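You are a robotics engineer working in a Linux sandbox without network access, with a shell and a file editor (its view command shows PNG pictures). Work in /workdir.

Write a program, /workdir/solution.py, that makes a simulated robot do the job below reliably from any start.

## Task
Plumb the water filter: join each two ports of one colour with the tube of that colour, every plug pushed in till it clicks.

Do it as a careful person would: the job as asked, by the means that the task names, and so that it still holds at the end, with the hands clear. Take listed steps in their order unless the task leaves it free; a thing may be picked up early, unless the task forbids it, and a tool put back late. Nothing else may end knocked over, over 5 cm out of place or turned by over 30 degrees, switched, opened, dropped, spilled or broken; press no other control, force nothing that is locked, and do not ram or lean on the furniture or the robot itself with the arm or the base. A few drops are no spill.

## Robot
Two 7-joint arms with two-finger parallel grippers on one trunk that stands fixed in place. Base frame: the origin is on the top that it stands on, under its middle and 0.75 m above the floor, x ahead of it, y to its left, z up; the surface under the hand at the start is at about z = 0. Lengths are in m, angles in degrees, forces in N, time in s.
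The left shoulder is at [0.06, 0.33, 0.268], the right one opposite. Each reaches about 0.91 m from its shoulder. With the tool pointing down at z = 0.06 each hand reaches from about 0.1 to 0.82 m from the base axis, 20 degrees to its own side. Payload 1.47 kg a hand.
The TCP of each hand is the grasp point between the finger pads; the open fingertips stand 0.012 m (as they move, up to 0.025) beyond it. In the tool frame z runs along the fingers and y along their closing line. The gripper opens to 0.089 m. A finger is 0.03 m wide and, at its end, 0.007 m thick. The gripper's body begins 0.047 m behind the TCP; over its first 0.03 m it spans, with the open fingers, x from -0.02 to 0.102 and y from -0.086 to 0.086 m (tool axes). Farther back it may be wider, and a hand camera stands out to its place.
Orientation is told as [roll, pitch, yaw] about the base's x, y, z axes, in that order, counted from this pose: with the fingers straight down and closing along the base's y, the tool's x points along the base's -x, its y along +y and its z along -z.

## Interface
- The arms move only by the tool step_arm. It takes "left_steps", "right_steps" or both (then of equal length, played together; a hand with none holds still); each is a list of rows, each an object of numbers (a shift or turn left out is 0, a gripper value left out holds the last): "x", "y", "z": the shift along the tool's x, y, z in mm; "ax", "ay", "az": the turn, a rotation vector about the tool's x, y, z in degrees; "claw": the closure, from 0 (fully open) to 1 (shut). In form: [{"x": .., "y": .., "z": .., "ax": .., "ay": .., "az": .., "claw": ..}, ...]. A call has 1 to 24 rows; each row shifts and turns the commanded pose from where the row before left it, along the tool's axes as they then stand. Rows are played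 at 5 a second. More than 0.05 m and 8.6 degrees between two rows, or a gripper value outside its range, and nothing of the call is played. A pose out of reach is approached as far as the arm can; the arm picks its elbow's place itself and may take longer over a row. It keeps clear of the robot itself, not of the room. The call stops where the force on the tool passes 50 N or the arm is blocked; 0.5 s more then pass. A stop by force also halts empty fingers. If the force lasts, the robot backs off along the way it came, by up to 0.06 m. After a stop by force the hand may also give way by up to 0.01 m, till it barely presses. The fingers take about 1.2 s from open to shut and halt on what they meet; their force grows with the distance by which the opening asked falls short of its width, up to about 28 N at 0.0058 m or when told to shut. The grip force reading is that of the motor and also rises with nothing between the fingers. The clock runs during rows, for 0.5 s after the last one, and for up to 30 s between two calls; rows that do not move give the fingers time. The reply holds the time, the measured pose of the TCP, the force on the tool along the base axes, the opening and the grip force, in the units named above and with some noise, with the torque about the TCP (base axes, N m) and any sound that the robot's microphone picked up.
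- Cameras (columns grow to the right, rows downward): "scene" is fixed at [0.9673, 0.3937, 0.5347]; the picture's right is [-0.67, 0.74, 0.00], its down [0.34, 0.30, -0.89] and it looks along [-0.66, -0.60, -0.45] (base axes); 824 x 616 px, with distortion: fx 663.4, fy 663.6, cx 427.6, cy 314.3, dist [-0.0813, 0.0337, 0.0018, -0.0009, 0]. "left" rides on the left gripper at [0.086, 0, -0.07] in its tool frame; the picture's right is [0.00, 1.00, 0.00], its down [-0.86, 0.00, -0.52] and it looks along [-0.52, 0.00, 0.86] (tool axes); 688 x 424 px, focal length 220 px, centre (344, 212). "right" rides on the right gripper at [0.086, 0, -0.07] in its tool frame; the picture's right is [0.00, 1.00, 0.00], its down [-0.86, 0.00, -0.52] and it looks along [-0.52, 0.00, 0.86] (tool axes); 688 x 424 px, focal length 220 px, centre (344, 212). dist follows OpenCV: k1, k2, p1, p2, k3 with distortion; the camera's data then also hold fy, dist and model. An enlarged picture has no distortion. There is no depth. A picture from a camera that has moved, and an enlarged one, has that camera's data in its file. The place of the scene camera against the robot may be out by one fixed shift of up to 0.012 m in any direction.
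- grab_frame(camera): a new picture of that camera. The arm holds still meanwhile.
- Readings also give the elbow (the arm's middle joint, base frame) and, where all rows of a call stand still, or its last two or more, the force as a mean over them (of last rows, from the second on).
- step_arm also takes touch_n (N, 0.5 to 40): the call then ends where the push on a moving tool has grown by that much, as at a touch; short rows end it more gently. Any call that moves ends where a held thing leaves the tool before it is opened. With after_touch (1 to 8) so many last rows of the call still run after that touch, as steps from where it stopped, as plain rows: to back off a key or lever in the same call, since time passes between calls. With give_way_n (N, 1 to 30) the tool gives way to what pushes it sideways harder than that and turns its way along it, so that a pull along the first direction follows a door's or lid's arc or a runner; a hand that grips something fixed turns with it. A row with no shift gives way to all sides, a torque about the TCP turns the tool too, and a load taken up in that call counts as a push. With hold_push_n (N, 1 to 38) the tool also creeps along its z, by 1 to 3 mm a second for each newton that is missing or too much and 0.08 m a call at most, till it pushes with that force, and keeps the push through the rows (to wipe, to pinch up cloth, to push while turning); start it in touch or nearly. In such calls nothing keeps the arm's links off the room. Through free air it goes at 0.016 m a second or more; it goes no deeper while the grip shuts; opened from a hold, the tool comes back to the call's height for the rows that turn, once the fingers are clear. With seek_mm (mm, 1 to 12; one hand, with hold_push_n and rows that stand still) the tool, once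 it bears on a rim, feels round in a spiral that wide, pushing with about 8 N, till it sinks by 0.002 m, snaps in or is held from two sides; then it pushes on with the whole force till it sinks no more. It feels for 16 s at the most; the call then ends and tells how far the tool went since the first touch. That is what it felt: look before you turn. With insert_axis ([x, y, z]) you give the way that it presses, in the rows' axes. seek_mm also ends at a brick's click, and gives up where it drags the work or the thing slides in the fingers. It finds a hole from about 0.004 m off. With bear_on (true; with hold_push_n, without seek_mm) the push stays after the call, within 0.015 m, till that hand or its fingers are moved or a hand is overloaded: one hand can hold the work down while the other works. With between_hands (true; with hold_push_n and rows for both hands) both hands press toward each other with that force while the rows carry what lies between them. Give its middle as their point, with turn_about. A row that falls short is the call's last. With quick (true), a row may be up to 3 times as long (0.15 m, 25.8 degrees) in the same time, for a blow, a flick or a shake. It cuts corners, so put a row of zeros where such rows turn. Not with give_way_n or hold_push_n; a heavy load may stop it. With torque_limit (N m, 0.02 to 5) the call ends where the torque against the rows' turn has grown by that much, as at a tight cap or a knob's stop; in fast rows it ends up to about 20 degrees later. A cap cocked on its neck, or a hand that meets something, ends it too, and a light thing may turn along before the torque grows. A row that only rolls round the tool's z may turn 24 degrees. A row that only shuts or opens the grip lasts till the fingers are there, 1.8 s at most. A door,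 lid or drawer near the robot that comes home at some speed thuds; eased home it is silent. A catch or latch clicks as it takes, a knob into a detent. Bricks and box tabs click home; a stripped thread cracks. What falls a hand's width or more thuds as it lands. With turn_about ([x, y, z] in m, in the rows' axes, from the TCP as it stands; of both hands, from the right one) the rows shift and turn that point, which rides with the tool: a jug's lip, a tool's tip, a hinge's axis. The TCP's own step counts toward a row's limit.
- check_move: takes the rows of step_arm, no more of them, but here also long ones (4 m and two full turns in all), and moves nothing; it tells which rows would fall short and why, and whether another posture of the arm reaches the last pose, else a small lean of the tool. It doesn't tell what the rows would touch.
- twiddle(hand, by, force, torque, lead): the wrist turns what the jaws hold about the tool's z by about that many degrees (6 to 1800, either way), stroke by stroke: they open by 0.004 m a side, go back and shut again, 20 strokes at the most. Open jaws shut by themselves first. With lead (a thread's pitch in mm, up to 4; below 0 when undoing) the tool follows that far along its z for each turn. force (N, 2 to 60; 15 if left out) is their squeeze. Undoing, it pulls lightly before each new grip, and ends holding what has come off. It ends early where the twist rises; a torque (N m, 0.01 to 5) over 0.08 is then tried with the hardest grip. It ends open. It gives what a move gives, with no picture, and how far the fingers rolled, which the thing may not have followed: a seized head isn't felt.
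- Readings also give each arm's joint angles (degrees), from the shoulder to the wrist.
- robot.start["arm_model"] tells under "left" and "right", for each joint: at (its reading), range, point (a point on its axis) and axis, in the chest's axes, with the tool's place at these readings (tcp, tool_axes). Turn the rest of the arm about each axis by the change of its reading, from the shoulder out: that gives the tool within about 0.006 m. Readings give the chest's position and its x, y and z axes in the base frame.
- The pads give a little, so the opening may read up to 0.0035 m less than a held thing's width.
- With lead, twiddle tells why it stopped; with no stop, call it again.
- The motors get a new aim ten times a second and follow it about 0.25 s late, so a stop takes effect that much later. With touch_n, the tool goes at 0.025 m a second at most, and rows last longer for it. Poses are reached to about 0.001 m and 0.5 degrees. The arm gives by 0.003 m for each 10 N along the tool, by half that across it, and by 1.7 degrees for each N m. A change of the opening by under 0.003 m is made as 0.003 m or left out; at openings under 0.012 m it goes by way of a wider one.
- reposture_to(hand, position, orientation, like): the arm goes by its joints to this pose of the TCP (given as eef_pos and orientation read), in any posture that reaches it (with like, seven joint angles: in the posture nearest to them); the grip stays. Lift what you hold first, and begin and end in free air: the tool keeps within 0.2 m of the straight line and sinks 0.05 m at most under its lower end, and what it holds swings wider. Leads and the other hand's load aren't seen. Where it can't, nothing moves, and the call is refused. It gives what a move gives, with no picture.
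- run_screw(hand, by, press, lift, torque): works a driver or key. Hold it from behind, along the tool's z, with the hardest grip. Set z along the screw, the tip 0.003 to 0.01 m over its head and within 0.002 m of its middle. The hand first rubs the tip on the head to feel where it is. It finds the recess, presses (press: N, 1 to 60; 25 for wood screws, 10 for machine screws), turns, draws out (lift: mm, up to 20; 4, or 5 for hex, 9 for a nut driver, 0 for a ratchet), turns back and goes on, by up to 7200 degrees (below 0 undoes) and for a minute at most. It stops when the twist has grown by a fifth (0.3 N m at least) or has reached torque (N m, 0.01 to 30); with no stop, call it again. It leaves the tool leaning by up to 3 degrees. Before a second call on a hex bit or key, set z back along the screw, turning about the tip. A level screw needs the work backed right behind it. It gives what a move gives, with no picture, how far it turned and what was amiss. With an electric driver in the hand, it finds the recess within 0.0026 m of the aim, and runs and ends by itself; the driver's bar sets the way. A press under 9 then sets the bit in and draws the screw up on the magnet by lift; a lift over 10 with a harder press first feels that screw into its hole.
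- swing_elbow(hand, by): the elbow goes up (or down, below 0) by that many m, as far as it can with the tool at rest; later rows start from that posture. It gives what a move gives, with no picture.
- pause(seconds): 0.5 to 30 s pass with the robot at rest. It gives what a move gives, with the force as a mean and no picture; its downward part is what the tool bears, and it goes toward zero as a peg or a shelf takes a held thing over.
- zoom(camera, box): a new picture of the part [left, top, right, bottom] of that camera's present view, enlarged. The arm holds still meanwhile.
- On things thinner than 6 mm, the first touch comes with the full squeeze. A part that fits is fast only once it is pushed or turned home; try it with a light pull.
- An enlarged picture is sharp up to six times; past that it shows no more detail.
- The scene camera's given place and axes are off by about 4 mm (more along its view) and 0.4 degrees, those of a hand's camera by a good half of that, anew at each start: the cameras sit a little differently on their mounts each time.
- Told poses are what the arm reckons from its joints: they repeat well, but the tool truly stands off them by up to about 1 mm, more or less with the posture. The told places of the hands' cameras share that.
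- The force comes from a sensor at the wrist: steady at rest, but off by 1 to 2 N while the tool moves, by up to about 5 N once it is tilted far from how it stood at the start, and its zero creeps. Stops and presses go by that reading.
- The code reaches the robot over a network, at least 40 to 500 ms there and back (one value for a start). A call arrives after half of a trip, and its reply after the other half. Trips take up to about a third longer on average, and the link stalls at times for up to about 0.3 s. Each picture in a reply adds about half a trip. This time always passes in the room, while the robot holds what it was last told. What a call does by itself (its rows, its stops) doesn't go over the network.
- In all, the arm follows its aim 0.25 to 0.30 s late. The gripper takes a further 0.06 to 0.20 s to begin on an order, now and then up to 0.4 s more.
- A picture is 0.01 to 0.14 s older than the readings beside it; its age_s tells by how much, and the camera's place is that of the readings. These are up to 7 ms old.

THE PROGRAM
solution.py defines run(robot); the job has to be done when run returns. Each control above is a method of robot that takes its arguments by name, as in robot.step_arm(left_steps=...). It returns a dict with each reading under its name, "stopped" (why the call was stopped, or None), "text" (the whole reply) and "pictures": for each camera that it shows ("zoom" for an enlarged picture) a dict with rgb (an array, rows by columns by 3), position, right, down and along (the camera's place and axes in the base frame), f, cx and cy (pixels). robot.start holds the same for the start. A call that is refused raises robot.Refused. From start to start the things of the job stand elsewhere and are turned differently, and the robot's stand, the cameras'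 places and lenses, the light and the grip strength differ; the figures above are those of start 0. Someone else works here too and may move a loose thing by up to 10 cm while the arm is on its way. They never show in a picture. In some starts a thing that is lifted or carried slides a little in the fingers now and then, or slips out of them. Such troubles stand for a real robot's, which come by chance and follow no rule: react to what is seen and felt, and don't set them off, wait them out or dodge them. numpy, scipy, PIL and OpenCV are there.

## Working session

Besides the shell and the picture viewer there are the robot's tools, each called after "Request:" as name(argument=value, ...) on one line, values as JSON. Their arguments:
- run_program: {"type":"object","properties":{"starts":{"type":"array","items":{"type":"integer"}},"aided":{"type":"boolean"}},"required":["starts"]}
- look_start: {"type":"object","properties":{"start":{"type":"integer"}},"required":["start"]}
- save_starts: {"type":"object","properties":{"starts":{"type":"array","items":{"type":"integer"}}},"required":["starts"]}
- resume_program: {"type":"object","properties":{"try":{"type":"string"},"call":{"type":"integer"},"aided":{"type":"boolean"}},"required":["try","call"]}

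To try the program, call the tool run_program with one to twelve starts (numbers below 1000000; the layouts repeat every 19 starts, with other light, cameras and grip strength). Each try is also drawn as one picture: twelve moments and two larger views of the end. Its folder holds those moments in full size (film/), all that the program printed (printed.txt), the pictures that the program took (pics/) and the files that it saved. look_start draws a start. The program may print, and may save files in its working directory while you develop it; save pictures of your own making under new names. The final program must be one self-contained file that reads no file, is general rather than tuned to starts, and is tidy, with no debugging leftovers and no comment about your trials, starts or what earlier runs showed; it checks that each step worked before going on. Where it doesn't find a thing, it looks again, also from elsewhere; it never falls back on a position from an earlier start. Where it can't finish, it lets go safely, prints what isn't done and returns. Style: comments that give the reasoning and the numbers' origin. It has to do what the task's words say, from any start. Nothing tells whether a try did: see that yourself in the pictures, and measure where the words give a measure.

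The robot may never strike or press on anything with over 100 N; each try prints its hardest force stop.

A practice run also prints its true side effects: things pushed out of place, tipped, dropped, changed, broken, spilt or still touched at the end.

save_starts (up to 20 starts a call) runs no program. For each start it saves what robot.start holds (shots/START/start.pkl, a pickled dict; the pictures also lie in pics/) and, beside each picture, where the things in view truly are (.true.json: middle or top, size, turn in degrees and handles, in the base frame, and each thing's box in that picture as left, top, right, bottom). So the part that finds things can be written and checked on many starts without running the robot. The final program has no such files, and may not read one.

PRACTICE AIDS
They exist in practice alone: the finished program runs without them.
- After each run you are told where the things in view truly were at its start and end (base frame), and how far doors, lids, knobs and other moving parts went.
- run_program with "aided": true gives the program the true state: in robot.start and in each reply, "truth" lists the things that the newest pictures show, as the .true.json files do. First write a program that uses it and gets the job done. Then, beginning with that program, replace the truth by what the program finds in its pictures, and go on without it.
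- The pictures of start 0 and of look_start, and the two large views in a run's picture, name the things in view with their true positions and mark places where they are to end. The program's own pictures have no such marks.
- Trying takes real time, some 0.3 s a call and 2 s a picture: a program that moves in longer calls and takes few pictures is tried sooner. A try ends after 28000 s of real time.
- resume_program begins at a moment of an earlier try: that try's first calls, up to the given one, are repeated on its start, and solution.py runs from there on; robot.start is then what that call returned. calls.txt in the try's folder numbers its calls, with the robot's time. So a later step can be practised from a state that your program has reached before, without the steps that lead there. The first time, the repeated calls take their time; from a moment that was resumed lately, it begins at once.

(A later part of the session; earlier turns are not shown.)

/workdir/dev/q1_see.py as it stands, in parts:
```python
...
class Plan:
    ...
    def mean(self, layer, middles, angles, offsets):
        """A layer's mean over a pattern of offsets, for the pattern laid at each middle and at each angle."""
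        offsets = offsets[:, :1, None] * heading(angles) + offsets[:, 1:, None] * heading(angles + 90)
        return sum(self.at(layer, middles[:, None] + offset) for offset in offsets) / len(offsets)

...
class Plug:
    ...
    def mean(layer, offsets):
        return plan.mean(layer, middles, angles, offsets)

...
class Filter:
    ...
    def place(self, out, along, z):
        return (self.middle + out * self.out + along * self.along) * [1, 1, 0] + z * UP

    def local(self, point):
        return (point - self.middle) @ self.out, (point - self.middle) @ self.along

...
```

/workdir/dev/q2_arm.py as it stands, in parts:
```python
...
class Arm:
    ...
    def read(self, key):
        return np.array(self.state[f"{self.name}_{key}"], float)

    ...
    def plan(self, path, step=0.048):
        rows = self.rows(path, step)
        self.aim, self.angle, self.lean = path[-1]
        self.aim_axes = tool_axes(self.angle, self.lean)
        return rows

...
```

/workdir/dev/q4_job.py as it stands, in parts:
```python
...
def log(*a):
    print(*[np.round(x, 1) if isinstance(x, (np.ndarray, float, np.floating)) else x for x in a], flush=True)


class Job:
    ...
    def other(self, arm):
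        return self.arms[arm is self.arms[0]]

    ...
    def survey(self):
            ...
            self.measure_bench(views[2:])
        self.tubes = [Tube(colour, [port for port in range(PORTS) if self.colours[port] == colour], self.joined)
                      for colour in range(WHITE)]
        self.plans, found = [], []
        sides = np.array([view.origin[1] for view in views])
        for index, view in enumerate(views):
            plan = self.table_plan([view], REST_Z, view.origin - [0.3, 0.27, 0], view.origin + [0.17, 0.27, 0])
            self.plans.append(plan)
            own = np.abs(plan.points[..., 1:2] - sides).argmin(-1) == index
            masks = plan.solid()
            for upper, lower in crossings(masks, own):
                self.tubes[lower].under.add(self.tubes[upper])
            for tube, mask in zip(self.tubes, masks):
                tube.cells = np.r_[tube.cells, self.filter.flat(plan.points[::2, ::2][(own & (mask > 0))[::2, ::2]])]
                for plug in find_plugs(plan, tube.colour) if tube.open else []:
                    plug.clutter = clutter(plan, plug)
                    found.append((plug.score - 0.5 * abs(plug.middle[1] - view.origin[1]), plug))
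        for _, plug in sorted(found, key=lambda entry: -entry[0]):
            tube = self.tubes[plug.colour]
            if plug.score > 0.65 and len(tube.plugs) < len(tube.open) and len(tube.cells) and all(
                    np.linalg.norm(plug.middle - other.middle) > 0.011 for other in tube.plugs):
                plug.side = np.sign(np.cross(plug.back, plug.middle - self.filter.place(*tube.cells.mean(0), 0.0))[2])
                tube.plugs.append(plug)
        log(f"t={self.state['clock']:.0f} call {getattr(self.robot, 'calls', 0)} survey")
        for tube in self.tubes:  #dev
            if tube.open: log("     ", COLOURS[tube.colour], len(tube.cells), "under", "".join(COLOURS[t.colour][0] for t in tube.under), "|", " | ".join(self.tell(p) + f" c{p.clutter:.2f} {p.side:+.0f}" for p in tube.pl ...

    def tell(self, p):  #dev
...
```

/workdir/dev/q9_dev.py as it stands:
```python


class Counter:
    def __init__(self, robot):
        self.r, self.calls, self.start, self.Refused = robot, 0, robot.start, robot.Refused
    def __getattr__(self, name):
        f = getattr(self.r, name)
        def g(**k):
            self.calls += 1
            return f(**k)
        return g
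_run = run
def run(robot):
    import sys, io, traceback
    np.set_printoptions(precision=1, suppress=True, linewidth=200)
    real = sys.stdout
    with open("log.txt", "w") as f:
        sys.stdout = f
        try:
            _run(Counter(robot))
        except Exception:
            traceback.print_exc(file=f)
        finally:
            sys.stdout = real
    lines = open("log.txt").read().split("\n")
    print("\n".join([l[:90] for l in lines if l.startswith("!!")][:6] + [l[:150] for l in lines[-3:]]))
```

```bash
cd /workdir/dev; cat q1_see.py q2_arm.py q3_plan.py q4_job.py $1 q9_dev.py > ../solution.py; python3 -m py_compile ../solution.py
EOF
rm q3_job.py; sh build.sh && echo ok
cat > t7.py <<'EOF'
# offline survey + decision test on the pictures of run 009
import sys,pickle,time,types
sys.path.insert(0,'/workdir')
import solution as S
from solution import *
np.set_printoptions(precision=1,suppress=True,linewidth=200)
for s in map(int,sys.argv[1:]):
    st=pickle.load(open(f'/workdir/shots/{s}/start.pkl','rb'))
    robot=types.SimpleNamespace(start=st)
    job=Job(robot); scene=View(st['pictures']['scene']); job.filter=match_filter([scene]); job.colours=np.array([COLOURS.index(next(c for c in COLOURS if c[0]==k)) for k in "oyygorbgrpbp"])
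    vs=[View(pickle.load(open(f'/workdir/runs/009_start{s}/{f}.pkl','rb'))['pic']) for f in ('d001_left_over2','d003_right_over2')]
    calls=iter([list(vs),[]])
    job.look_down=lambda a: next(calls)
    job.bench=[-0.48,0.66]
    print('=====',s); t=time.time(); job.survey(); t1=time.time()
    tube,port=job.next_tube(); t2=time.time()
    print('next',COLOURS[tube.colour],port,[(a.name,p.side,np.array(job.resting_place(a,tube,p.side))*1000) for a in job.arms for p in tube.plugs] if port is None else '',round(t1-t,1),round(t2-t1,1),round(time.time()-t2,1))
EOF
python3 t7.py 0 1 2 6 7 10 11 13 14 16 17 18 2>&1 | cut -c1-260
```

```text
ok
===== 0
   filter [ 313.9 -184.2   45.5] 2.4 [5] rms um 98 
   filter [ 314.4 -182.6   42.6] 1.9 [7, 7] rms um 1449 searched
t=0 call 0 survey
      red 748 under  | r d66 s-249 a8 q0.97 c0.00 -1 | r d56 s-189 a8 q0.96 c0.01 +1
      orange 1022 under  | o d173 s-105 a13 q0.97 c0.00 -1 | o d157 s-34 a8 q0.98 c0.00 +1
      yellow 1002 under  | y d175 s198 a28 q0.99 c0.00 +1 | y d190 s162 a18 q0.99 c0.13 -1
      green 496 under r | g d222 s-234 a8 q0.85 c0.15 -1 | g d208 s-174 a8 q0.69 c0.25 +1
      blue 777 under  | b d110 s112 a-22 q0.99 c0.00 -1 | b d136 s168 a-22 q0.93 c0.00 +1
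      purple 809 under  | p d98 s345 a-27 q0.99 c0.00 -1 | p d117 s396 a-27 q0.98 c0.00 +1
   order o0 y2 b6 p9 g3 r5
next red None [('left', np.float64(-1.0), array([223.5,  85. , 440. ])), ('left', np.float64(1.0), array([227.5,  85. , 520. ])), ('right', np.float64(-1.0), array([1102.9,   85. ,   30. ])), ('right', np.float64(1.0), array([ 267.1,   85. , -370. ]))] 2.8 0.0
===== 1
   filter [303.2  48.1  43. ] -0.8 [7, 2] rms um 845 
t=0 call 0 survey
      red 698 under  | r d72 s-282 a-24 q0.97 c0.00 -1 | r d98 s-228 a-24 q0.96 c0.00 +1
      orange 939 under  | o d116 s-109 a-14 q0.98 c0.37 -1 | o d133 s-53 a-14 q0.97 c0.11 +1
      yellow 960 under p | y d123 s109 a61 q0.99 c0.00 +1 | y d169 s75 a61 q0.99 c0.00 -1
      green 713 under  | g d82 s-362 a-9 q0.97 c0.00 +1 | g d72 s-420 a-9 q0.98 c0.00 -1
      blue 789 under o | b d56 s-86 a-4 q0.98 c0.00 -1 | b d59 s-26 a-4 q0.98 c0.00 +1
      purple 746 under y | p d112 s277 a-34 q0.99 c0.00 +1 | p d79 s220 a-34 q0.98 c0.00 -1
   order p9 b10 g7 r5 o4 y2
next yellow None [('left', np.float64(1.0), array([234.2,  85. , 480. ])), ('left', np.float64(-1.0), array([229.7,  85. , 390. ])), ('right', np.float64(1.0), array([764.7,  85. ,  90. ])), ('right', np.float64(-1.0), array([761.1,  85. ,  20. ]))] 1.0 0.0 0.
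===== 2
   filter not seen
t=0 call 0 survey
      red 748 under g | r d67 s-177 a-2 q0.98 c0.00 -1 | r d69 s-117 a-2 q0.99 c0.00 +1
      orange 957 under b | o d134 s79 a-7 q0.99 c0.16 +1 | o d123 s19 a-7 q0.99 c0.00 -1
      yellow 984 under  | y d74 s201 a-7 q0.98 c0.00 +1 | y d66 s141 a-7 q0.99 c0.00 -1
      green 754 under  | g d169 s-241 a-12 q0.99 c0.00 -1 | g d185 s-179 a-12 q0.98 c0.00 +1
      blue 854 under  | b d66 s89 a-2 q0.99 c0.00 +1 | b d58 s44 a-2 q0.99 c0.00 -1
      purple 774 under  | p d144 s271 a3 q0.97 c0.00 +1 | p d144 s213 a3 q0.96 c0.03 -1
   order p11 b10 g7 o4 y2 r5
next yellow None [('left', np.float64(1.0), array([233.2,  85. , 460. ])), ('left', np.float64(-1.0), array([228.7,  85. , 370. ])), ('right', np.float64(1.0), array([   8.3,   85. , -370. ])), ('right', np.float64(-1.0), array([ 265.9,   60. , -370. ]))] 2.4 
===== 6
   filter [283.4  93.7  44.5] -3.7 [4, 7] rms um 885 
t=0 call 0 survey
      red 791 under  | r d132 s-222 a19 q0.98 c0.00 -1 | r d110 s-165 a19 q0.98 c0.00 +1
      orange 959 under  | o d147 s-107 a-1 q0.98 c0.00 -1 | o d147 s-47 a-1 q0.98 c0.00 +1
      yellow 976 under  | y d75 s148 a4 q0.99 c0.08 -1 | y d69 s174 a19 q0.97 c0.08 +1
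      green 776 under  | g d95 s-329 a29 q0.95 c0.00 +1 | g d122 s-381 a29 q0.96 c0.00 -1
      blue 830 under  | b d96 s65 a9 q0.97 c0.00 +1 | b d104 s5 a14 q0.96 c0.00 -1
      purple 803 under  | p d116 s293 a-1 q0.96 c0.36 +1 | p d125 s309 a-36 q0.95 c0.39 -1
   order o0 y2 p9 b10 g3 r8
next red None [('left', np.float64(-1.0), array([ 12.3,  85. , 390. ])), ('left', np.float64(1.0), array([ 16.8,  85. , 480. ])), ('right', np.float64(-1.0), array([1351.8,   85. ,  110. ])), ('right', np.float64(1.0), array([1083.2,   60. , -370. ]))] 1.2 0.0
===== 7
   filter [321.1  83.3  40.5] 0.3 [2] rms um 267 
t=0 call 0 survey
      red 753 under  | r d139 s-201 a25 q0.98 c0.00 -1 | r d111 s-149 a30 q0.97 c0.00 +1
      orange 901 under  | o d142 s-65 a115 q0.99 c0.00 +1 | o d176 s-57 a105 q0.98 c0.00 -1
      yellow 943 under  | y d105 s220 a-5 q0.99 c0.00 +1 | y d97 s160 a-5 q0.99 c0.00 -1
      green 715 under  | g d133 s-273 a-30 q0.98 c0.00 +1 | g d105 s-325 a-30 q0.97 c0.00 -1
      blue 775 under o | b d73 s116 a-15 q0.97 c0.00 +1 | b d50 s78 a-25 q0.94 c0.00 -1
      purple 796 under  | p d62 s320 a-10 q0.99 c0.00 -1 | p d74 s378 a-10 q0.99 c0.00 +1
   order o0 y2 b6 p9 g3 r5
next red None [('left', np.float64(-1.0), array([ 22.5,  85. , 420. ])), ('left', np.float64(1.0), array([ 26.5,  85. , 500. ])), ('right', np.float64(-1.0), array([1707.5,   60. ,  -30. ])), ('right', np.float64(1.0), array([ 867.,   85., -370.]))] 0.9 0.0 0.
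===== 10
   filter [286.7 -57.4  43.3] 1.5 [2, 5] rms um 570 
t=0 call 0 survey
      red 759 under  | r d159 s-184 a-26 q0.96 c0.00 -1 | r d186 s-131 a-26 q0.97 c0.00 +1
      orange 925 under  | o d81 s-90 a4 q0.99 c0.00 -1 | o d79 s-30 a4 q0.99 c0.00 +1
      yellow 807 under  | y d53 s66 a-36 q0.94 c0.30 -1 | y d44 s44 a4 q0.93 c0.29 +1
      green 766 under  | g d60 s-281 a-11 q0.98 c0.00 +1 | g d47 s-339 a-11 q0.99 c0.00 -1
      blue 672 under y | b d109 s82 a-1 q0.97 c0.00 +1 | b d114 s19 a-1 q0.72 c0.46 -1
      purple 782 under  | p d170 s275 a24 q0.99 c0.00 -1 | p d150 s331 a24 q0.98 c0.00 +1
   order p9 o0 y2 b10 g3 r5
next purple 9  1.2 0.0 0.0
===== 11
   filter not seen
t=0 call 0 survey
      red 674 under  | r d139 s-166 a-33 q0.97 c0.00 -1 | r d164 s-113 a-33 q0.96 c0.00 +1
      orange 843 under  | o d141 s-42 a-13 q0.99 c0.00 -1 | o d160 s11 a-8 q0.99 c0.04 +1
      yellow 1015 under  | y d128 s216 a7 q0.99 c0.00 +1 | y d134 s154 a7 q0.98 c0.00 -1
      green 640 under r | g d190 s-235 a2 q0.98 c0.01 +1 | g d201 s-316 a12 q0.98 c0.00 -1
      blue 846 under  | b d56 s48 a-8 q0.97 c0.00 -1 | b d64 s108 a-3 q0.94 c0.00 +1
      purple 849 under  | p d100 s349 a-23 q0.99 c0.00 -1 | p d124 s406 a-23 q0.99 c0.00 +1
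   order o0 y2 b6 p9 g3 r5
next red None [('left', np.float64(-1.0), array([ 24.,  85., 450.])), ('left', np.float64(1.0), array([ 28.,  85., 530.])), ('right', np.float64(-1.0), array([1116.5,   60. ,  150. ])), ('right', np.float64(1.0), array([ 267.1,   85. , -370. ]))] 2.2 0.0 0.8
===== 13
   filter [279.   62.   41.6] -1.4 [4] rms um 65 
t=0 call 0 survey
      red 715 under  | r d119 s-169 a6 q0.98 c0.00 -1 | r d111 s-109 a6 q0.98 c0.01 +1
      orange 887 under b | o d166 s-41 a36 q0.98 c0.00 -1 | o d131 s-4 a41 q0.97 c0.00 +1
      yellow 937 under  | y d94 s279 a6 q0.99 c0.00 +1 | y d101 s219 a6 q0.98 c0.00 -1
      green 728 under  | g d107 s-291 a6 q0.97 c0.00 +1 | g d117 s-349 a11 q0.98 c0.00 -1
      blue 656 under  | b d125 s116 a-9 q0.98 c0.00 +1 | b d118 s77 a-19 q0.98 c0.00 -1
      purple 837 under  | p d64 s326 a6 q0.98 c0.01 -1 | p d59 s384 a6 q0.98 c0.00 +1
   order p11 b10 r5 g7 o4 y2
next yellow None [('left', np.float64(1.0), array([235.7,  85. , 510. ])), ('left', np.float64(-1.0), array([231.7,  85. , 430. ])), ('right', np.float64(1.0), array([ 615.9,   60. , -370. ])), ('right', np.float64(-1.0), array([ 863.9,   60. , -330. ]))] 0.8 
===== 14
   filter not seen
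t=0 call 0 survey
      red 781 under  | r d99 s-192 a11 q0.99 c0.00 -1 | r d90 s-133 a11 q0.99 c0.00 +1
      orange 1106 under  | o d39 s-53 a-4 q0.95 c0.01 -1 | o d46 s9 a-4 q0.95 c0.02 +1
      yellow 883 under  | y d26 s232 a31 q0.86 c0.00 +1 | y d59 s183 a36 q0.85 c0.00 -1
      green 780 under  | g d106 s-264 a11 q0.98 c0.00 +1 | g d117 s-322 a11 q0.98 c0.00 -1
      blue 824 under  | b d79 s151 a6 q0.99 c0.00 +1 | b d80 s109 a-4 q0.97 c0.00 -1
      purple 859 under  | p d32 s351 a21 q0.98 c0.00 -1 | p d11 s408 a21 q0.98 c0.03 +1
   order o0 y2 b6 p9 g7 r5
next red None [('left', np.float64(-1.0), array([ 26.,  85., 490.])), ('left', np.float64(1.0), array([626.,  85., 490.])), ('right', np.float64(-1.0), array([1104.,   85.,   50.])), ('right', np.float64(1.0), array([ 267.1,   85. , -370. ]))] 1.7 0.0 0.6
===== 16
   filter [314.6  90.9  39.4] 4.7 [4] rms um 139 
t=0 call 0 survey
      red 716 under g | r d141 s-272 a-40 q0.98 c0.00 -1 | r d181 s-225 a-40 q0.96 c0.00 +1
      orange 938 under b | o d104 s-163 a15 q0.99 c0.00 -1 | o d92 s-121 a20 q0.98 c0.00 +1
      yellow 937 under  | y d106 s182 a10 q1.00 c0.00 +1 | y d105 s124 a10 q0.98 c0.00 -1
      green 781 under r | g d69 s-326 a5 q0.98 c0.00 +1 | g d78 s-379 a5 q0.98 c0.00 -1
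      blue 831 under o | b d129 s-56 a-35 q0.98 c0.00 -1 | b d169 s-7 a-35 q0.98 c0.00 +1
      purple 674 under  | p d233 s292 a-30 q0.93 c0.21 +1
   order y1 p11 b10 g7 o4 r5
next red None [('left', np.float64(-1.0), array([ 20.,  85., 370.])), ('left', np.float64(1.0), array([ 24.5,  85. , 460. ])), ('right', np.float64(-1.0), array([1101.,   85.,  -10.])), ('right', np.float64(1.0), array([1104.,   85.,   50.]))] 0.7 0.0 0.5
===== 17
   filter [310.3  59.1  48.5] -4.2 [7, 6] rms um 788 
   filter [310.3  59.1  48.5] -4.2 [7, 6] rms um 788 searched
   filter not seen
t=0 call 0 survey
      red 751 under  | r d130 s-239 a9 q0.99 c0.00 -1 | r d120 s-179 a9 q0.99 c0.00 +1
      orange 915 under  | o d120 s-123 a34 q0.98 c0.00 -1 | o d93 s-81 a39 q0.98 c0.00 +1
      yellow 938 under  | y d82 s156 a19 q0.96 c0.00 +1 | y d100 s99 a19 q0.98 c0.32 -1
      green 582 under  | g d211 s-311 a-16 q0.97 c0.00 +1 | g d193 s-369 a-16 q0.96 c0.00 -1
      blue 775 under  | b d115 s82 a-6 q0.96 c0.17 +1 | b d101 s53 a-21 q0.95 c0.00 -1
      purple 816 under  | p d86 s329 a-11 q0.98 c0.00 -1 | p d98 s388 a-11 q0.99 c0.02 +1
   order o4 y2 b6 p9 g3 r5
next red None [('left', np.float64(-1.0), array([ 23.,  85., 430.])), ('left', np.float64(1.0), array([ 27.,  85., 510.])), ('right', np.float64(-1.0), array([1700.5,   85. ,  -20. ])), ('right', np.float64(1.0), array([ 867.,   85., -370.]))] 1.9 0.0 0.6
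===== 18
   filter [283.8  -1.6  35.5] 1.8 [8, 6] rms um 1574 searched
   filter not seen
t=0 call 0 survey
      red 814 under  | r d125 s-192 a22 q0.96 c0.00 -1 | r d105 s-135 a22 q0.97 c0.00 -1
      orange 952 under  | o d138 s-46 a-18 q0.93 c0.69 -1 | o d141 s-66 a7 q0.90 c0.49 -1
      yellow 1022 under  | y d145 s218 a7 q0.99 c0.00 +1 | y d150 s158 a7 q0.99 c0.00 -1
      green 741 under  | g d178 s-245 a7 q0.97 c0.00 -1 | g d187 s-303 a7 q0.97 c0.00 -1
      blue 939 under o | b d137 s97 a-53 q0.98 c0.00 +1 | b d84 s53 a-48 q0.98 c0.00 -1
      purple 978 under  | p d159 s342 a27 q0.99 c0.01 -1 | p d132 s395 a27 q0.99 c0.01 +1
   order p9 g3 o4 b10 y2 r5
next yellow None [('left', np.float64(1.0), array([ 812.7,   60. , -100. ])), ('left', np.float64(-1.0), array([234.7,  85. , 490. ])), ('right', np.float64(1.0), array([   8.3,   85. , -370. ])), ('right', np.float64(-1.0), array([ 807.6,   60. , -200. ]))] 2
```

```bash
cd /workdir/dev && python3 - <<'EOF'
s=open('q4_job.py').read()
s=s.replace('''            if plug.score > 0.65 and len(tube.plugs) < len(tube.open) and len(tube.cells) and all(
                    np.linalg.norm(plug.middle - other.middle) > 0.011 for other in tube.plugs):
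                plug.side = np.sign(np.cross(plug.back, plug.middle - self.filter.place(*tube.cells.mean(0), 0.0))[2])
                tube.plugs.append(plug)
''','''            if plug.score > 0.65 and len(tube.plugs) < len(tube.open) and len(tube.cells) and all(
                    np.linalg.norm(plug.middle - other.middle) > 0.011 for other in tube.plugs):
                tube.plugs.append(plug)
        for tube in self.tubes:
            for plug, mate in zip(tube.plugs, tube.plugs[::-1]):
                rest = self.filter.place(*tube.cells.mean(0), 0.0) if mate is plug else mate.middle + 0.08 * mate.back
                plug.side = np.copysign(1, np.cross(plug.back + mate.back, plug.middle + 0.08 * plug.back - rest)[2])
''')
s=s.replace('''            own = np.abs(plan.points[..., 1:2] - sides).argmin(-1) == index
''','''            own = (np.abs(plan.points[..., 1:2] - sides).argmin(-1) == index) & (self.filter.local(plan.points)[0] < 0.3)
''')
open('q4_job.py','w').write(s)
EOF
sh build.sh && python3 t7.py 18 | cut -c1-200
```

```text
===== 18
   filter [283.8  -1.6  35.5] 1.8 [8, 6] rms um 1574 searched
   filter not seen
t=0 call 0 survey
      red 814 under  | r d125 s-192 a22 q0.96 c0.00 -1 | r d105 s-135 a22 q0.97 c0.00 +1
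      orange 945 under  | o d138 s-46 a-18 q0.93 c0.69 -1 | o d141 s-66 a7 q0.90 c0.49 +1
      yellow 924 under  | y d145 s218 a7 q0.99 c0.00 +1 | y d150 s158 a7 q0.99 c0.00 -1
      green 632 under  | g d178 s-245 a7 q0.97 c0.00 +1 | g d187 s-303 a7 q0.97 c0.00 -1
      blue 939 under o | b d137 s97 a-53 q0.98 c0.00 +1 | b d84 s53 a-48 q0.98 c0.00 -1
      purple 978 under  | p d159 s342 a27 q0.99 c0.01 -1 | p d132 s395 a27 q0.99 c0.01 +1
   order p9 g7 o4 b10 y2 r5
next yellow None [('left', np.float64(1.0), array([ 812.7,   60. , -100. ])), ('left', np.float64(-1.0), array([234.7,  85. , 490. ])), ('right', np.float64(1.0), array([   8.3,   85. , -370. ])), ('r
```

Request:
run_program(starts=[5,9,14,11,13,2,3,10])

```text
start 5: the program ran to its end; ended at 1103 s after 790 calls; force stops 0; side effects: none; picture: runs/015_start5/film.png
truly, at the start (base frame, m): green tube middle [0.482, -0.238, 0.004]; green plug middle [0.371, -0.238, 0.007], turned 74.0 degrees; green plug middle [0.387, -0.18, 0.007], turned 74.0 degrees; red tube middle [0.474, -0.081, 0.004]; red plug middle [0.372, -0.122, 0.007], turned 96.0 degrees; red plug middle [0.366, -0.062, 0.007], turned 96.0 degrees; orange tube middle [0.516, 0.049, 0.004]; orange plug middle [0.419, -0.001, 0.007], turned 102.0 degrees; orange plug middle [0.406, 0.058, 0.007], turned 102.0 degrees; blue tube middle [0.475, 0.17, 0.004]; blue plug middle [0.367, 0.15, 0.007], turned 85.0 degrees; blue plug middle [0.372, 0.21, 0.007], turned 85.0 degrees; yellow tube middle [0.501, 0.285, 0.004]; yellow plug middle [0.399, 0.245, 0.007], turned 96.0 degrees; yellow plug middle [0.393, 0.305, 0.007], turned 96.0 degrees; purple tube middle [0.53, 0.455, 0.004]
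truly, at the end (base frame, m): green tube middle [0.387, 0.053, 0.035]; green plug middle [0.292, -0.057, 0.042], turned 89.0 degrees; green plug middle [0.305, 0.174, 0.042], turned 84.0 degrees; red tube middle [0.402, 0.14, 0.036]; red plug middle [0.298, 0.059, 0.042], turned 88.0 degrees; red plug middle [0.308, 0.232, 0.042], turned 86.0 degrees; orange tube middle [0.377, -0.121, 0.029]; orange plug middle [0.286, -0.23, 0.042], turned 91.0 degrees; orange plug middle [0.295, 0.0, 0.042], turned 84.0 degrees; blue tube middle [0.395, 0.227, 0.029]; blue plug middle [0.302, 0.117, 0.042], turned 89.0 degrees; blue plug middle [0.316, 0.347, 0.042], turned 84.0 degrees; yellow tube middle [0.389, -0.153, 0.024]; yellow plug middle [0.285, -0.173, 0.042], turned 86.0 degrees; yellow plug middle [0.288, -0.115, 0.042], turned 87.0 degrees; purple tube middle [0.419, 0.341, 0.03]
!! a finger came down on something
!! a finger came down on something
!! the fingers do not hold the plug's body
!! something is in the way
!! something is in the way
!! something is in the way
t=1103 call 790 survey
joined 12 [0, 1, 2, 3, 4, 5, 6, 7, 8, 9, 10, 11] t 1102.9

start 9: the program ran to its end; ended at 904 s after 654 calls; force stops 0; side effects: yellow tube is still touched; picture: runs/015_start9/film.png
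truly, at the start (base frame, m): green tube middle [0.559, -0.425, 0.004]; green plug middle [0.45, -0.436, 0.007], turned 80.0 degrees; green plug middle [0.46, -0.377, 0.007], turned 80.0 degrees; red tube middle [0.5, -0.292, 0.004]; red plug middle [0.4, -0.338, 0.007], turned 99.0 degrees; red plug middle [0.391, -0.279, 0.007], turned 99.0 degrees; orange tube middle [0.502, -0.193, 0.004]; orange plug middle [0.393, -0.207, 0.007], turned 81.0 degrees; orange plug middle [0.402, -0.148, 0.007], turned 81.0 degrees; blue tube middle [0.516, -0.062, 0.004]; blue plug middle [0.413, -0.102, 0.007], turned 96.0 degrees; blue plug middle [0.407, -0.043, 0.007], turned 96.0 degrees; yellow tube middle [0.544, 0.037, 0.004]; yellow plug middle [0.436, 0.019, 0.007], turned 83.0 degrees; yellow plug middle [0.443, 0.079, 0.007], turned 83.0 degrees; purple tube middle [0.511, 0.194, 0.004]
truly, at the end (base frame, m): green tube middle [0.419, -0.132, 0.032]; green plug middle [0.328, -0.245, 0.042], turned 90.0 degrees; green plug middle [0.335, -0.014, 0.042], turned 86.0 degrees; red tube middle [0.433, -0.045, 0.035]; red plug middle [0.331, -0.129, 0.042], turned 90.0 degrees; red plug middle [0.337, 0.044, 0.042], turned 87.0 degrees; orange tube middle [0.39, -0.305, 0.089]; orange plug middle [0.325, -0.417, 0.044], turned 99.0 degrees; orange plug middle [0.331, -0.189, 0.043], turned 82.0 degrees; blue tube middle [0.425, 0.042, 0.033]; blue plug middle [0.333, -0.071, 0.042], turned 90.0 degrees; blue plug middle [0.341, 0.16, 0.042], turned 85.0 degrees; yellow tube middle [0.416, -0.284, 0.171]; yellow plug middle [0.395, -0.279, 0.245], turned 119.0 degrees; yellow plug middle [0.326, -0.303, 0.044], turned 89.0 degrees; purple tube middle [0.444,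 0.156, 0.027]
!! a finger came down on something
!! a finger came down on something
!! a finger came down on something
!! the fingers do not hold the plug's body
!! something is in the way
    raise Blocked("something is in the way")
<run_path>.Blocked: something is in the way

start 14: the program ran to its end; ended at 810 s after 554 calls; force stops 1, the hardest at 50 N; side effects: none; picture: runs/015_start14/film.png
truly, at the start (base frame, m): green tube middle [0.547, -0.215, 0.004]; green plug middle [0.446, -0.259, 0.007], turned 98.0 degrees; green plug middle [0.438, -0.199, 0.007], turned 98.0 degrees; red tube middle [0.532, -0.082, 0.004]; red plug middle [0.431, -0.128, 0.007], turned 99.0 degrees; red plug middle [0.422, -0.068, 0.007], turned 99.0 degrees; orange tube middle [0.484, 0.033, 0.004]; orange plug middle [0.376, 0.012, 0.007], turned 85.0 degrees; orange plug middle [0.381, 0.071, 0.007], turned 86.0 degrees; blue tube middle [0.523, 0.189, 0.005]; blue plug middle [0.417, 0.212, 0.007], turned -88.0 degrees; blue plug middle [0.417, 0.172, 0.007], turned -97.0 degrees; yellow tube middle [0.471, 0.321, 0.004]; yellow plug middle [0.396, 0.24, 0.007], turned 122.0 degrees; yellow plug middle [0.365, 0.292, 0.007], turned 122.0 degrees; purple tube middle [0.461, 0.476, 0.004]
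truly, at the end (base frame, m): green tube middle [0.504, 0.644, 0.006]; green plug middle [0.403, 0.596, 0.007], turned 100.0 degrees; red tube middle [0.499, 0.602, 0.004]; red plug middle [0.397, 0.554, 0.007], turned 100.0 degrees; red plug middle [0.389, 0.628, 0.007], turned 92.0 degrees; orange tube middle [0.416, -0.138, 0.031]; orange plug middle [0.329, -0.254, 0.042], turned 93.0 degrees; orange plug middle [0.328, -0.024, 0.042], turned 88.0 degrees; blue tube middle [0.413, 0.21, 0.034]; blue plug middle [0.325, 0.324, 0.042], turned -92.0 degrees; blue plug middle [0.327, 0.094, 0.042], turned -87.0 degrees; yellow tube middle [0.504, -0.012, 0.004]; yellow plug middle [0.404, -0.051, 0.007], turned 95.0 degrees; yellow plug middle [0.394, 0.007, 0.007], turned 95.0 degrees; purple tube middle [0.442, 0.267, 0.012]; purple plug middle [0.337, 0.284, 0.015], turned 71.0 degrees
!! stopped in row 3 (right hand): the held thing left the tool; the commanded pose is now 
!! stopped in row 1 (right hand): the held thing left the tool; the commanded pose is now 
!! stopped in row 2 (right hand): the held thing left the tool; the commanded pose is now 
!! stopped in row 3 (right hand): the held thing left the tool; the commanded pose is now 
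    raise Blocked(self.state["stopped"])
<run_path>.Blocked: stopped in row 2 (left hand): the force on the tool passed its limit at 50 N (the readings are from after the stop); the commanded

start 11: the program ran to its end; ended at 970 s after 675 calls; force stops 0; side effects: none; picture: runs/015_start11/film.png
truly, at the start (base frame, m): green tube middle [0.606, -0.344, 0.005]; green plug middle [0.505, -0.397, 0.007], turned 101.0 degrees; green plug middle [0.497, -0.314, 0.007], turned 92.0 degrees; red tube middle [0.552, -0.27, 0.007]; red plug middle [0.45, -0.238, 0.007], turned 54.0 degrees; red plug middle [0.476, -0.186, 0.007], turned 57.0 degrees; orange tube middle [0.566, -0.113, 0.004]; orange plug middle [0.456, -0.117, 0.007], turned 76.0 degrees; orange plug middle [0.47, -0.059, 0.007], turned 76.0 degrees; blue tube middle [0.481, -0.007, 0.004]; blue plug middle [0.371, -0.019, 0.007], turned 80.0 degrees; blue plug middle [0.381, 0.04, 0.007], turned 80.0 degrees; yellow tube middle [0.555, 0.118, 0.004]; yellow plug middle [0.452, 0.081, 0.007], turned 94.0 degrees; yellow plug middle [0.447, 0.141, 0.007], turned 94.0 degrees; purple tube middle [0.535, 0.259, 0.004]
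truly, at the end (base frame, m): green tube middle [0.413, -0.102, 0.035]; green plug middle [0.329, 0.016, 0.042], turned -94.0 degrees; green plug middle [0.321, -0.215, 0.042], turned -90.0 degrees; red tube middle [0.426, -0.016, 0.035]; red plug middle [0.325, -0.1, 0.042], turned 89.0 degrees; red plug middle [0.331, 0.074, 0.042], turned 87.0 degrees; orange tube middle [0.406, -0.276, 0.029]; orange plug middle [0.316, -0.389, 0.042], turned 90.0 degrees; orange plug middle [0.323, -0.158, 0.042], turned 86.0 degrees; blue tube middle [0.419, 0.07, 0.03]; blue plug middle [0.327, -0.041, 0.042], turned 90.0 degrees; blue plug middle [0.336, 0.189, 0.042], turned 86.0 degrees; yellow tube middle [0.423, -0.307, 0.03]; yellow plug middle [0.317, -0.332, 0.042], turned 88.0 degrees; yellow plug middle [0.319, -0.274, 0.042], turned 88.0 degrees; purple tube middle [0.439, 0.185, 0.031]
!! something is in the way
t=970 call 675 survey
joined 12 [0, 1, 2, 3, 4, 5, 6, 7, 8, 9, 10, 11] t 969.8

start 13: the program ran to its end; ended at 1262 s after 888 calls; force stops 0; side effects: none; picture: runs/015_start13/film.png
truly, at the start (base frame, m): green tube middle [0.48, -0.246, 0.004]; green plug middle [0.378, -0.287, 0.007], turned 96.0 degrees; green plug middle [0.371, -0.228, 0.007], turned 96.0 degrees; red tube middle [0.488, -0.064, 0.004]; red plug middle [0.386, -0.106, 0.007], turned 96.0 degrees; red plug middle [0.379, -0.046, 0.007], turned 97.0 degrees; orange tube middle [0.501, 0.103, 0.007]; orange plug middle [0.437, 0.016, 0.007], turned 127.0 degrees; orange plug middle [0.404, 0.054, 0.007], turned 132.0 degrees; blue tube middle [0.494, 0.131, 0.005]; blue plug middle [0.388, 0.142, 0.007], turned 69.0 degrees; blue plug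 middle [0.397, 0.178, 0.007], turned 79.0 degrees; yellow tube middle [0.475, 0.321, 0.004]; yellow plug middle [0.374, 0.28, 0.007], turned 96.0 degrees; yellow plug middle [0.367, 0.34, 0.007], turned 97.0 degrees; purple tube middle [0.443, 0.424, 0.004]
truly, at the end (base frame, m): green tube middle [0.398, 0.118, 0.022]; green plug middle [0.301, 0.078, 0.007], turned 88.0 degrees; green plug middle [0.285, 0.151, 0.042], turned 89.0 degrees; red tube middle [0.382, 0.12, 0.033]; red plug middle [0.282, 0.035, 0.042], turned 90.0 degrees; red plug middle [0.286, 0.209, 0.042], turned 87.0 degrees; orange tube middle [0.364, -0.14, 0.029]; orange plug middle [0.275, -0.254, 0.042], turned 91.0 degrees; orange plug middle [0.28, -0.024, 0.042], turned 86.0 degrees; blue tube middle [0.374, 0.208, 0.035]; blue plug middle [0.289, 0.324, 0.042], turned -94.0 degrees; blue plug middle [0.285, 0.094, 0.042], turned -88.0 degrees; yellow tube middle [0.382, -0.168, 0.034]; yellow plug middle [0.276, -0.197, 0.042], turned 88.0 degrees; yellow plug middle [0.278, -0.139, 0.042], turned 89.0 degrees; purple tube middle [0.392, 0.323, 0.029]
!! the plug is no longer where it was seen
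!! the plug is no longer where it was seen
!! the plug is no longer where it was seen
!! a finger came down on something
!! a finger came down on something
!! a finger came down on something
!! a finger came down on something
joined 11 [0, 1, 2, 4, 5, 6, 7, 8, 9, 10, 11] t 1262.1

start 2: the program ran to its end; ended at 1358 s after 830 calls; force stops 0; side effects: none; picture: runs/015_start2/film.png
truly, at the start (base frame, m): green tube middle [0.586, -0.145, 0.004]; green plug middle [0.475, -0.154, 0.007], turned 79.0 degrees; green plug middle [0.489, -0.091, 0.007], turned 77.0 degrees; red tube middle [0.474, -0.078, 0.005]; red plug middle [0.371, -0.095, 0.007], turned 91.0 degrees; red plug middle [0.37, -0.035, 0.007], turned 91.0 degrees; orange tube middle [0.53, 0.119, 0.004]; orange plug middle [0.422, 0.103, 0.007], turned 83.0 degrees; orange plug middle [0.429, 0.163, 0.007], turned 83.0 degrees; blue tube middle [0.465, 0.156, 0.006]; blue plug middle [0.357, 0.124, 0.007], turned 86.0 degrees; blue plug middle [0.362, 0.17, 0.007], turned 90.0 degrees; yellow tube middle [0.468, 0.239, 0.004]; yellow plug middle [0.36, 0.222, 0.007], turned 83.0 degrees; yellow plug middle [0.367, 0.282, 0.007], turned 83.0 degrees; purple tube middle [0.54, 0.33, 0.004]
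truly, at the end (base frame, m): green tube middle [0.487, 0.131, 0.004]; green plug middle [0.381, 0.094, 0.007], turned 89.0 degrees; green plug middle [0.383, 0.18, 0.007], turned 82.0 degrees; red tube middle [0.476, 0.266, 0.019]; red plug middle [0.375, 0.239, 0.009], turned 100.0 degrees; red plug middle [0.37, 0.304, 0.031], turned 93.0 degrees; orange tube middle [0.503, -0.266, 0.004]; orange plug middle [0.395, -0.294, 0.007], turned 90.0 degrees; orange plug middle [0.401, -0.223, 0.007], turned 83.0 degrees; blue tube middle [0.393, 0.237, 0.028]; blue plug middle [0.313, 0.111, 0.042], turned 95.0 degrees; blue plug middle [0.304, 0.341, 0.042], turned 90.0 degrees; yellow tube middle [0.472, 0.483, 0.004]; yellow plug middle [0.364, 0.454, 0.007], turned 90.0 degrees; yellow plug middle [0.369, 0.524, 0.007], turned 84.0 degrees; purple tube middle [0.405, 0.346, 0.023]
!! a finger came down on something
!! a finger came down on something
!! a finger came down on something
!! a finger came down on something
   laid z 26.1
joined 4 [6, 9, 10, 11] t 1357.9

start 3: the program ran to its end; ended at 1352 s after 872 calls; force stops 0; side effects: none; picture: runs/015_start3/film.png
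truly, at the start (base frame, m): green tube middle [0.578, -0.249, 0.003]; green plug middle [0.483, -0.307, 0.007], turned 106.0 degrees; green plug middle [0.467, -0.249, 0.007], turned 106.0 degrees; red tube middle [0.453, -0.125, 0.006]; red plug middle [0.362, -0.182, 0.007], turned 106.0 degrees; red plug middle [0.344, -0.14, 0.007], turned 111.0 degrees; orange tube middle [0.491, -0.085, 0.005]; orange plug middle [0.381, -0.089, 0.007], turned 76.0 degrees; orange plug middle [0.398, -0.024, 0.007], turned 73.0 degrees; blue tube middle [0.446, 0.065, 0.004]; blue plug middle [0.341, 0.031, 0.007], turned 92.0 degrees; blue plug middle [0.339, 0.091, 0.007], turned 92.0 degrees; yellow tube middle [0.49, 0.147, 0.004]; yellow plug middle [0.38, 0.144, 0.007], turned 76.0 degrees; yellow plug middle [0.395, 0.202, 0.007], turned 76.0 degrees; purple tube middle [0.497, 0.296, 0.004]
truly, at the end (base frame, m): green tube middle [0.389, -0.081, 0.032]; green plug middle [0.302, -0.196, 0.042], turned 93.0 degrees; green plug middle [0.3, 0.035, 0.042], turned 88.0 degrees; red tube middle [0.398, 0.008, 0.035]; red plug middle [0.301, -0.08, 0.042], turned 91.0 degrees; red plug middle [0.299, 0.093, 0.042], turned 90.0 degrees; orange tube middle [0.39, -0.253, 0.028]; orange plug middle [0.305, -0.37, 0.042], turned 93.0 degrees; orange plug middle [0.302, -0.139, 0.042], turned 88.0 degrees; blue tube middle [0.388, 0.093, 0.032]; blue plug middle [0.301, -0.022, 0.042], turned 93.0 degrees; blue plug middle [0.3, 0.209, 0.042], turned 88.0 degrees; yellow tube middle [0.408, -0.282, 0.031]; yellow plug middle [0.303, -0.313, 0.042], turned 90.0 degrees; yellow plug middle [0.302, -0.255, 0.042], turned 91.0 degrees; purple tube middle [0.402, 0.21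, 0.032]
!! stopped in row 13 (left hand): the held thing left the tool; the commanded pose is now 
!! stopped in row 1 (right hand): the held thing left the tool; the commanded pose is now 
!! something is in the way
!! a finger came down on something
!! a finger came down on something
!! a finger came down on something
t=1351 call 872 survey
joined 12 [0, 1, 2, 3, 4, 5, 6, 7, 8, 9, 10, 11] t 1351.4

start 10: the program ran to its end; ended at 1162 s after 822 calls; force stops 0; side effects: none; picture: runs/015_start10/film.png
truly, at the start (base frame, m): green tube middle [0.446, -0.388, 0.004]; green plug middle [0.336, -0.397, 0.007], turned 79.0 degrees; green plug middle [0.347, -0.338, 0.007], turned 79.0 degrees; red tube middle [0.554, -0.252, 0.004]; red plug middle [0.445, -0.238, 0.007], turned 67.0 degrees; red plug middle [0.468, -0.183, 0.007], turned 67.0 degrees; orange tube middle [0.467, -0.111, 0.004]; orange plug middle [0.364, -0.149, 0.007], turned 95.0 degrees; orange plug middle [0.359, -0.089, 0.007], turned 95.0 degrees; blue tube middle [0.496, -0.006, 0.004]; blue plug middle [0.391, -0.037, 0.007], turned 89.0 degrees; blue plug middle [0.389, 0.027, 0.007], turned 89.0 degrees; yellow tube middle [0.428, -0.023, 0.01]; yellow plug middle [0.327, -0.01, 0.009], turned -85.0 degrees; yellow plug middle [0.333, 0.016, 0.008], turned -125.0 degrees; purple tube middle [0.529, 0.29, 0.004]
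truly, at the end (base frame, m): green tube middle [0.382, -0.087, 0.035]; green plug middle [0.296, -0.204, 0.042], turned 93.0 degrees; green plug middle [0.291, 0.027, 0.042], turned 89.0 degrees; red tube middle [0.39, 0.0, 0.036]; red plug middle [0.293, -0.089, 0.042], turned 92.0 degrees; red plug middle [0.29, 0.085, 0.042], turned 90.0 degrees; orange tube middle [0.383, -0.26, 0.027]; orange plug middle [0.3, -0.378, 0.042], turned 94.0 degrees; orange plug middle [0.295, -0.147, 0.042], turned 89.0 degrees; blue tube middle [0.378, 0.087, 0.032]; blue plug middle [0.292, -0.03, 0.042], turned 93.0 degrees; blue plug middle [0.288, 0.2, 0.042], turned 88.0 degrees; yellow tube middle [0.402, -0.29, 0.027]; yellow plug middle [0.298, -0.321, 0.042], turned 91.0 degrees; yellow plug middle [0.297, -0.263, 0.042], turned 91.0 degrees; purple tube middle [0.39, 0.203, 0.026]
!! a finger came down on something
!! a finger came down on something
!! stopped in row 6 (right hand): the held thing left the tool; the commanded pose is now 
!! something is in the way
t=1162 call 822 survey
joined 12 [0, 1, 2, 3, 4, 5, 6, 7, 8, 9, 10, 11] t 1161.5
```

```bash
cd /workdir && cat > dev/brief.sh <<'EOF'
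# brief view of a log
grep -E "^>>|^!!|HOME|order|STOP|short|FAILED|laid|^t=|held against|shift|bench|tip match|Error|File" $1/log.txt | sed -e 's/stopped in row/row/; s/; the commanded pose is now.*\[(/ [(/' | awk '/^t=/{t=$1" c"$3; next} /order/{sub(/ +order/,""); printf "\n%s [%s ]", t, $0; next} {gsub(/^ +/,""); printf " %s;", substr($0,1,110)}' | sed -e 's/HOME \([0-9]*\) \[[^]]*\]/HOME \1/g; s/laid z/z/g'; echo
EOF
for s in 5 9 14; do echo "=== $s"; sh dev/brief.sh runs/015_start$s; done
```

```text
=== 5
 bench [-445.  755.];
t=42 c30 [ o0 y2 b6 p9 g3 r5 ] >> r d97 s-162 a10 q0.97 left cost 0.09 to [ 85. 495.]; z 26.2;
t=91 c55 [ o0 y2 b6 p9 g3 r5 ] >> g d105 s-281 a-10 q0.99 right cost 0.91 to [ 60. -35.]; z 26.3;
t=130 c79 [ o4 g3 y2 b6 p9 r5 ] >> o d115 s19 a20 q0.98 left cost -0.42 to 4; !! a finger came down on something;
t=149 c93 [ o0 g3 y2 b6 p9 r5 ] >> o d132 s-39 a15 q0.99 right cost -0.22 to 0; !! a finger came down on something;
t=166 c107 [ o0 g3 y2 b6 p9 r5 ] >> tug o d226 s56 a12 q0.77 left; shift [ 28.2 -10.3] room 27.0;
t=195 c130 [ o0 y2 b6 p9 g3 r5 ] >> g d54 s-31 a5 q0.99 left cost 0.09 to [ 85. 605.]; z 25.9;
t=246 c155 [ o0 y2 b6 p9 g3 r5 ] >> o d159 s-34 a10 q0.98 right cost -0.94 to 0; HOME 0;
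t=315 c202 [ o4 y2 b6 p9 g3 r8 ] >> o d56 s-203 a-30 q0.97 right cost -0.96 to 4; HOME 4;
t=356 c236 [ y2 b6 p9 g3 r5 ] >> y d82 s263 a10 q0.98 left cost 0.05 to [ 85. -55.]; z 26.4;
t=397 c260 [ b6 p9 y2 g7 r5 ] >> b d67 s104 a-0 q0.96 left cost -0.96 to 6; HOME 6;
t=452 c301 [ b10 p9 y2 g3 r5 ] >> b d56 s144 a-35 q0.95 left cost -0.96 to 10; HOME 10;
t=510 c344 [ p9 y2 g3 r5 ] >> p d128 s347 a30 q0.98 left cost -0.95 to 9; HOME 9;
t=575 c391 [ p11 y2 g3 r5 ] >> p d53 s313 a-30 q0.97 left cost -0.91 to 11; HOME 11;
t=633 c434 [ y2 g3 r5 ] >> y d76 s-57 a-0 q0.98 right cost -0.95 to 2; HOME 2;
t=700 c481 [ y1 g7 r5 ] >> y d59 s-316 a30 q0.97 right cost -0.54 to 1; !! the fingers do not hold the plug's body; short [('right', array([-4., -5., -3.]), array([ -1.5, -13.2, -17.1]))]; !! something is in the way;
t=726 c500 [ y1 g3 r5 ] >> y d56 s-327 a33 q0.99 right cost -0.92 to 1; short [('right', array([1., 1., 7.]), array([-4.3,  0.7, 18.9]))]; !! something is in the way;
t=741 c513 [ y1 g3 r5 ] >> y d55 s-327 a33 q0.99 right cost -0.20 to 1; short [('right', array([0., 1., 7.]), array([-5.2,  1. , 18.3]))]; !! something is in the way;
t=756 c526 [ y1 g3 r8 ] >> tug y d108 s-293 a33 q0.88 right; shift [ 47.  -17.1] room 45.0;
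t=781 c546 [ y1 g3 r8 ] >> tug y d108 s-292 a33 q0.87 right; shift [ 47.  -17.1] room 45.0; STOP row 5 (right hand): the held thing left the tool [('right', array([ 395.5, -202.9,   89.8]), array([ 0.3,; !! row 5 (right hand): the held thing left the tool; the commanded pose is now the measured one;
t=803 c564 [ y1 g3 r5 ] >> tug y d136 s-270 a18 q0.80 right; shift [ 47.  -17.1] room 45.0;
t=829 c584 [ y1 g3 r8 ] >> y d29 s-266 a3 q0.94 right cost -0.86 to 1; HOME 1;
t=881 c625 [ g3 r8 ] >> g d94 s561 a-2 q0.96 left cost -0.90 to 3; HOME 3;
t=952 c673 [ g7 r5 ] >> g d56 s-27 a-31 q0.98 left cost -0.95 to 7; HOME 7;
t=998 c710 [ r5 ] >> r d91 s454 a-2 q0.98 left cost -0.94 to 5; HOME 5;
t=1057 c752 [ r8 ] >> r d67 s114 a-47 q0.97 left cost -0.87 to 8; HOME 8;
=== 9
 bench [-520.  755.];
t=41 c29 [ p9 b10 g7 r8 o4 y2 ] >> p d108 s227 a19 q0.98 left cost -0.95 to 9; HOME 9;
t=109 c76 [ p11 b10 g7 r5 o4 y2 ] >> p d58 s315 a-31 q0.98 left cost -0.95 to 11; HOME 11;
t=164 c119 [ b10 g7 r5 o4 y2 ] >> y d141 s163 a-1 q0.99 right cost 0.07 to [  85. -390.]; z 26.7;
t=211 c144 [ b10 g7 r5 o4 y2 ] >> b d112 s42 a9 q0.98 left cost -0.94 to 10; HOME 10;
t=281 c192 [ b6 g7 r5 o4 y2 ] >> b d54 s149 a34 q0.99 left cost -0.95 to 6; HOME 6;
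t=328 c230 [ g7 r5 o4 y2 ] >> o d117 s-66 a-6 q0.99 left cost 0.08 to [ 85. 300.]; z 39.2;
t=371 c254 [ g7 r5 o4 y2 ] >> g d189 s-290 a-6 q0.98 right cost -0.95 to 7; HOME 7;
t=430 c295 [ g3 r5 o4 y2 ] >> g d57 s-25 a34 q0.99 right cost -0.89 to 3; HOME 3;
t=475 c332 [ r5 o4 y2 ] >> r d125 s-253 a14 q0.97 right cost -0.96 to 5; HOME 5;
t=531 c372 [ r8 o4 y2 ] >> r d60 s113 a-46 q0.94 left cost -0.95 to 8; HOME 8;
t=575 c409 [ o4 y2 ] >> o d83 s294 a9 q0.96 left cost -0.43 to 4; !! a finger came down on something;
t=592 c423 [ o4 y2 ] >> o d84 s237 a4 q0.94 left cost 0.11 to [ 60. -50.]; !! a finger came down on something;
t=609 c437 [ o4 y2 ] >> o d85 s244 a-1 q0.97 left cost 0.78 to [ 60. -60.]; !! a finger came down on something;
t=626 c451 [ o4 y2 ] >> tug o d174 s305 a19 q0.82 left; shift [53.6 45. ] room 43.0;
t=653 c472 [ o4 y2 ] >> o d142 s362 a-6 q0.98 left cost -0.93 to 4; push -4.2:2 -4.2:5 -4.2:8 -3.9:10 side [ 9.5 -2.  -0.8] FAILED; HOME 4;
t=727 c526 [ o0 y2 ] >> o d55 s-198 a34 q0.98 right cost -0.96 to 0; HOME 0;
t=785 c571 [ y2 ] >> y d78 s-390 a4 q0.99 right cost -0.96 to 2; HOME 2;
t=852 c618 [ y1 ] >> y d57 s-317 a34 q0.97 right cost -0.52 to 1; !! the fingers do not hold the plug's body; short [('right', array([5., 3., 8.]), array([4.8, 8.1, 1.3]))]; !! something is in the way;
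t=880 c638 [ y1 ] >> tug y d71 s-209 a-6 q0.91 right; shift [ 35.  -60.6] room 30.2; short [('right', array([-3., -2., -9.]), array([ -5.6,  -6.6, -14.4]))]; File "solution.py", line 1174, in run; File "solution.py", line 1154, in run; File "solution.py", line 1140, in plumb; File "solution.py", line 738, in survey; File "solution.py", line 648, in look_down; File "solution.py", line 529, in move;
=== 14
 bench [-465.  730.];
t=43 c29 [ o0 y2 b6 p9 g3 r8 ] >> r d106 s-130 a10 q0.99 left cost 0.08 to [ 85. 565.]; z 26.4;
t=92 c54 [ o4 y2 b6 p9 g7 r5 ] >> g d121 s-262 a10 q0.97 right cost 0.90 to [85. 65.]; z 26.3;
t=133 c78 [ o0 y2 b6 p9 g7 r5 ] >> g d79 s66 a5 q0.97 left cost 0.37 to [ 85. 605.]; z 26.4;
t=180 c103 [ o4 y2 b6 p9 g3 r5 ] >> o d62 s7 a-0 q0.96 left cost -0.95 to 4; push -0.2:2 -0.1:5 2.3:4 3.2:6 6.7:4 7.2:7 7.7:9 8.2:12 8.1:14 8.3:17 8.5:20 8.9:22 9.2:24 9.3:27 9.5:31 side ; HOME 4;
t=270 c169 [ o0 y2 b6 p9 g7 r5 ] >> o d54 s-197 a30 q0.97 right cost -0.94 to 0; HOME 0;
t=330 c213 [ y2 b6 p9 g7 r8 ] >> y d48 s231 a30 q0.97 left cost 0.05 to [ 85. -55.]; z 26.7;
t=371 c237 [ b6 p9 y2 g3 r5 ] >> b d102 s107 a-5 q0.97 left cost -0.95 to 6; HOME 6;
t=427 c278 [ b10 p9 y2 g3 r8 ] >> b d57 s144 a-35 q0.99 left cost -0.96 to 10; STOP row 3 (right hand): the held thing left the tool [('right', array([305.8,  76.3, 105.2]), array([-4.2, -4; !! row 3 (right hand): the held thing left the tool; the commanded pose is now the measured one;
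t=466 c303 [ b10 p9 y2 g3 r5 ] >> b d28 s86 a5 q0.91 left cost -0.96 to 10; STOP row 1 (right hand): the held thing left the tool [('right', array([305.5,  77.5, 105. ]), array([-0.4, -1; !! row 1 (right hand): the held thing left the tool; the commanded pose is now the measured one;
t=503 c327 [ b10 p9 y2 g3 r5 ] >> tug b d75 s142 a-23 q0.92 left; shift [38.3 32.1] room 43.6;
t=531 c348 [ b10 p9 y2 g3 r5 ] >> b d83 s190 a-45 q0.98 left cost -0.96 to 10; HOME 10;
t=590 c392 [ p9 y2 g3 r5 ] >> p d55 s350 a20 q0.98 left cost -0.96 to 9; STOP row 2 (right hand): the held thing left the tool [('right', array([303.8,  18.3, 105.2]), array([-0.3,  0; !! row 2 (right hand): the held thing left the tool; the commanded pose is now the measured one;
t=637 c421 [ p9 y2 g3 r5 ] >> p d36 s204 a-5 q0.96 left cost -0.96 to 9; push -0.2:0 1.8:-0 3.7:0 5.6:0 7.1:1 7.1:6 7.1:10 7.2:13 7.2:16 7.7:17 8.4:21 8.8:22 9.7:24 11.2:24 12.1:26 16; push -0.6:-0 1.3:0 3.7:0 5.0:0 8.3:-0 9.4:-0 11.0:0 12.7:1 14.9:0 17.5:0 17.4:3 17.4:6 17.4:10 17.7:13 17.7:16; push -1.2:1 0.7:1 2.5:1 5.9:1 7.1:1 9.3:1 11.1:1 14.0:1 15.6:1 18.0:1 17.9:3 18.0:7 18.0:11 18.3:14 18.3:17 18; STOP row 3 (right hand): the held thing left the tool [('left', array([336.6, 266.8,  62.1]), array([32.5,  0.; !! row 3 (right hand): the held thing left the tool; the commanded pose is now the measured one; STOP row 2 (left hand): the force on the tool passed its limit at 50 N (the readings are from after the stop) ; File "solution.py", line 1174, in run; File "solution.py", line 1154, in run; File "solution.py", line 1149, in plumb; File "solution.py", line 1053, in withdraw; arm.move(arm.shifted(UP * 0.05), (arm.aim * [1, 1, 0] + self.filter.out * out + UP * 0.22, arm.angle, arm.lean; File "solution.py", line 463, in move; File "solution.py",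 line 523, in move;
```

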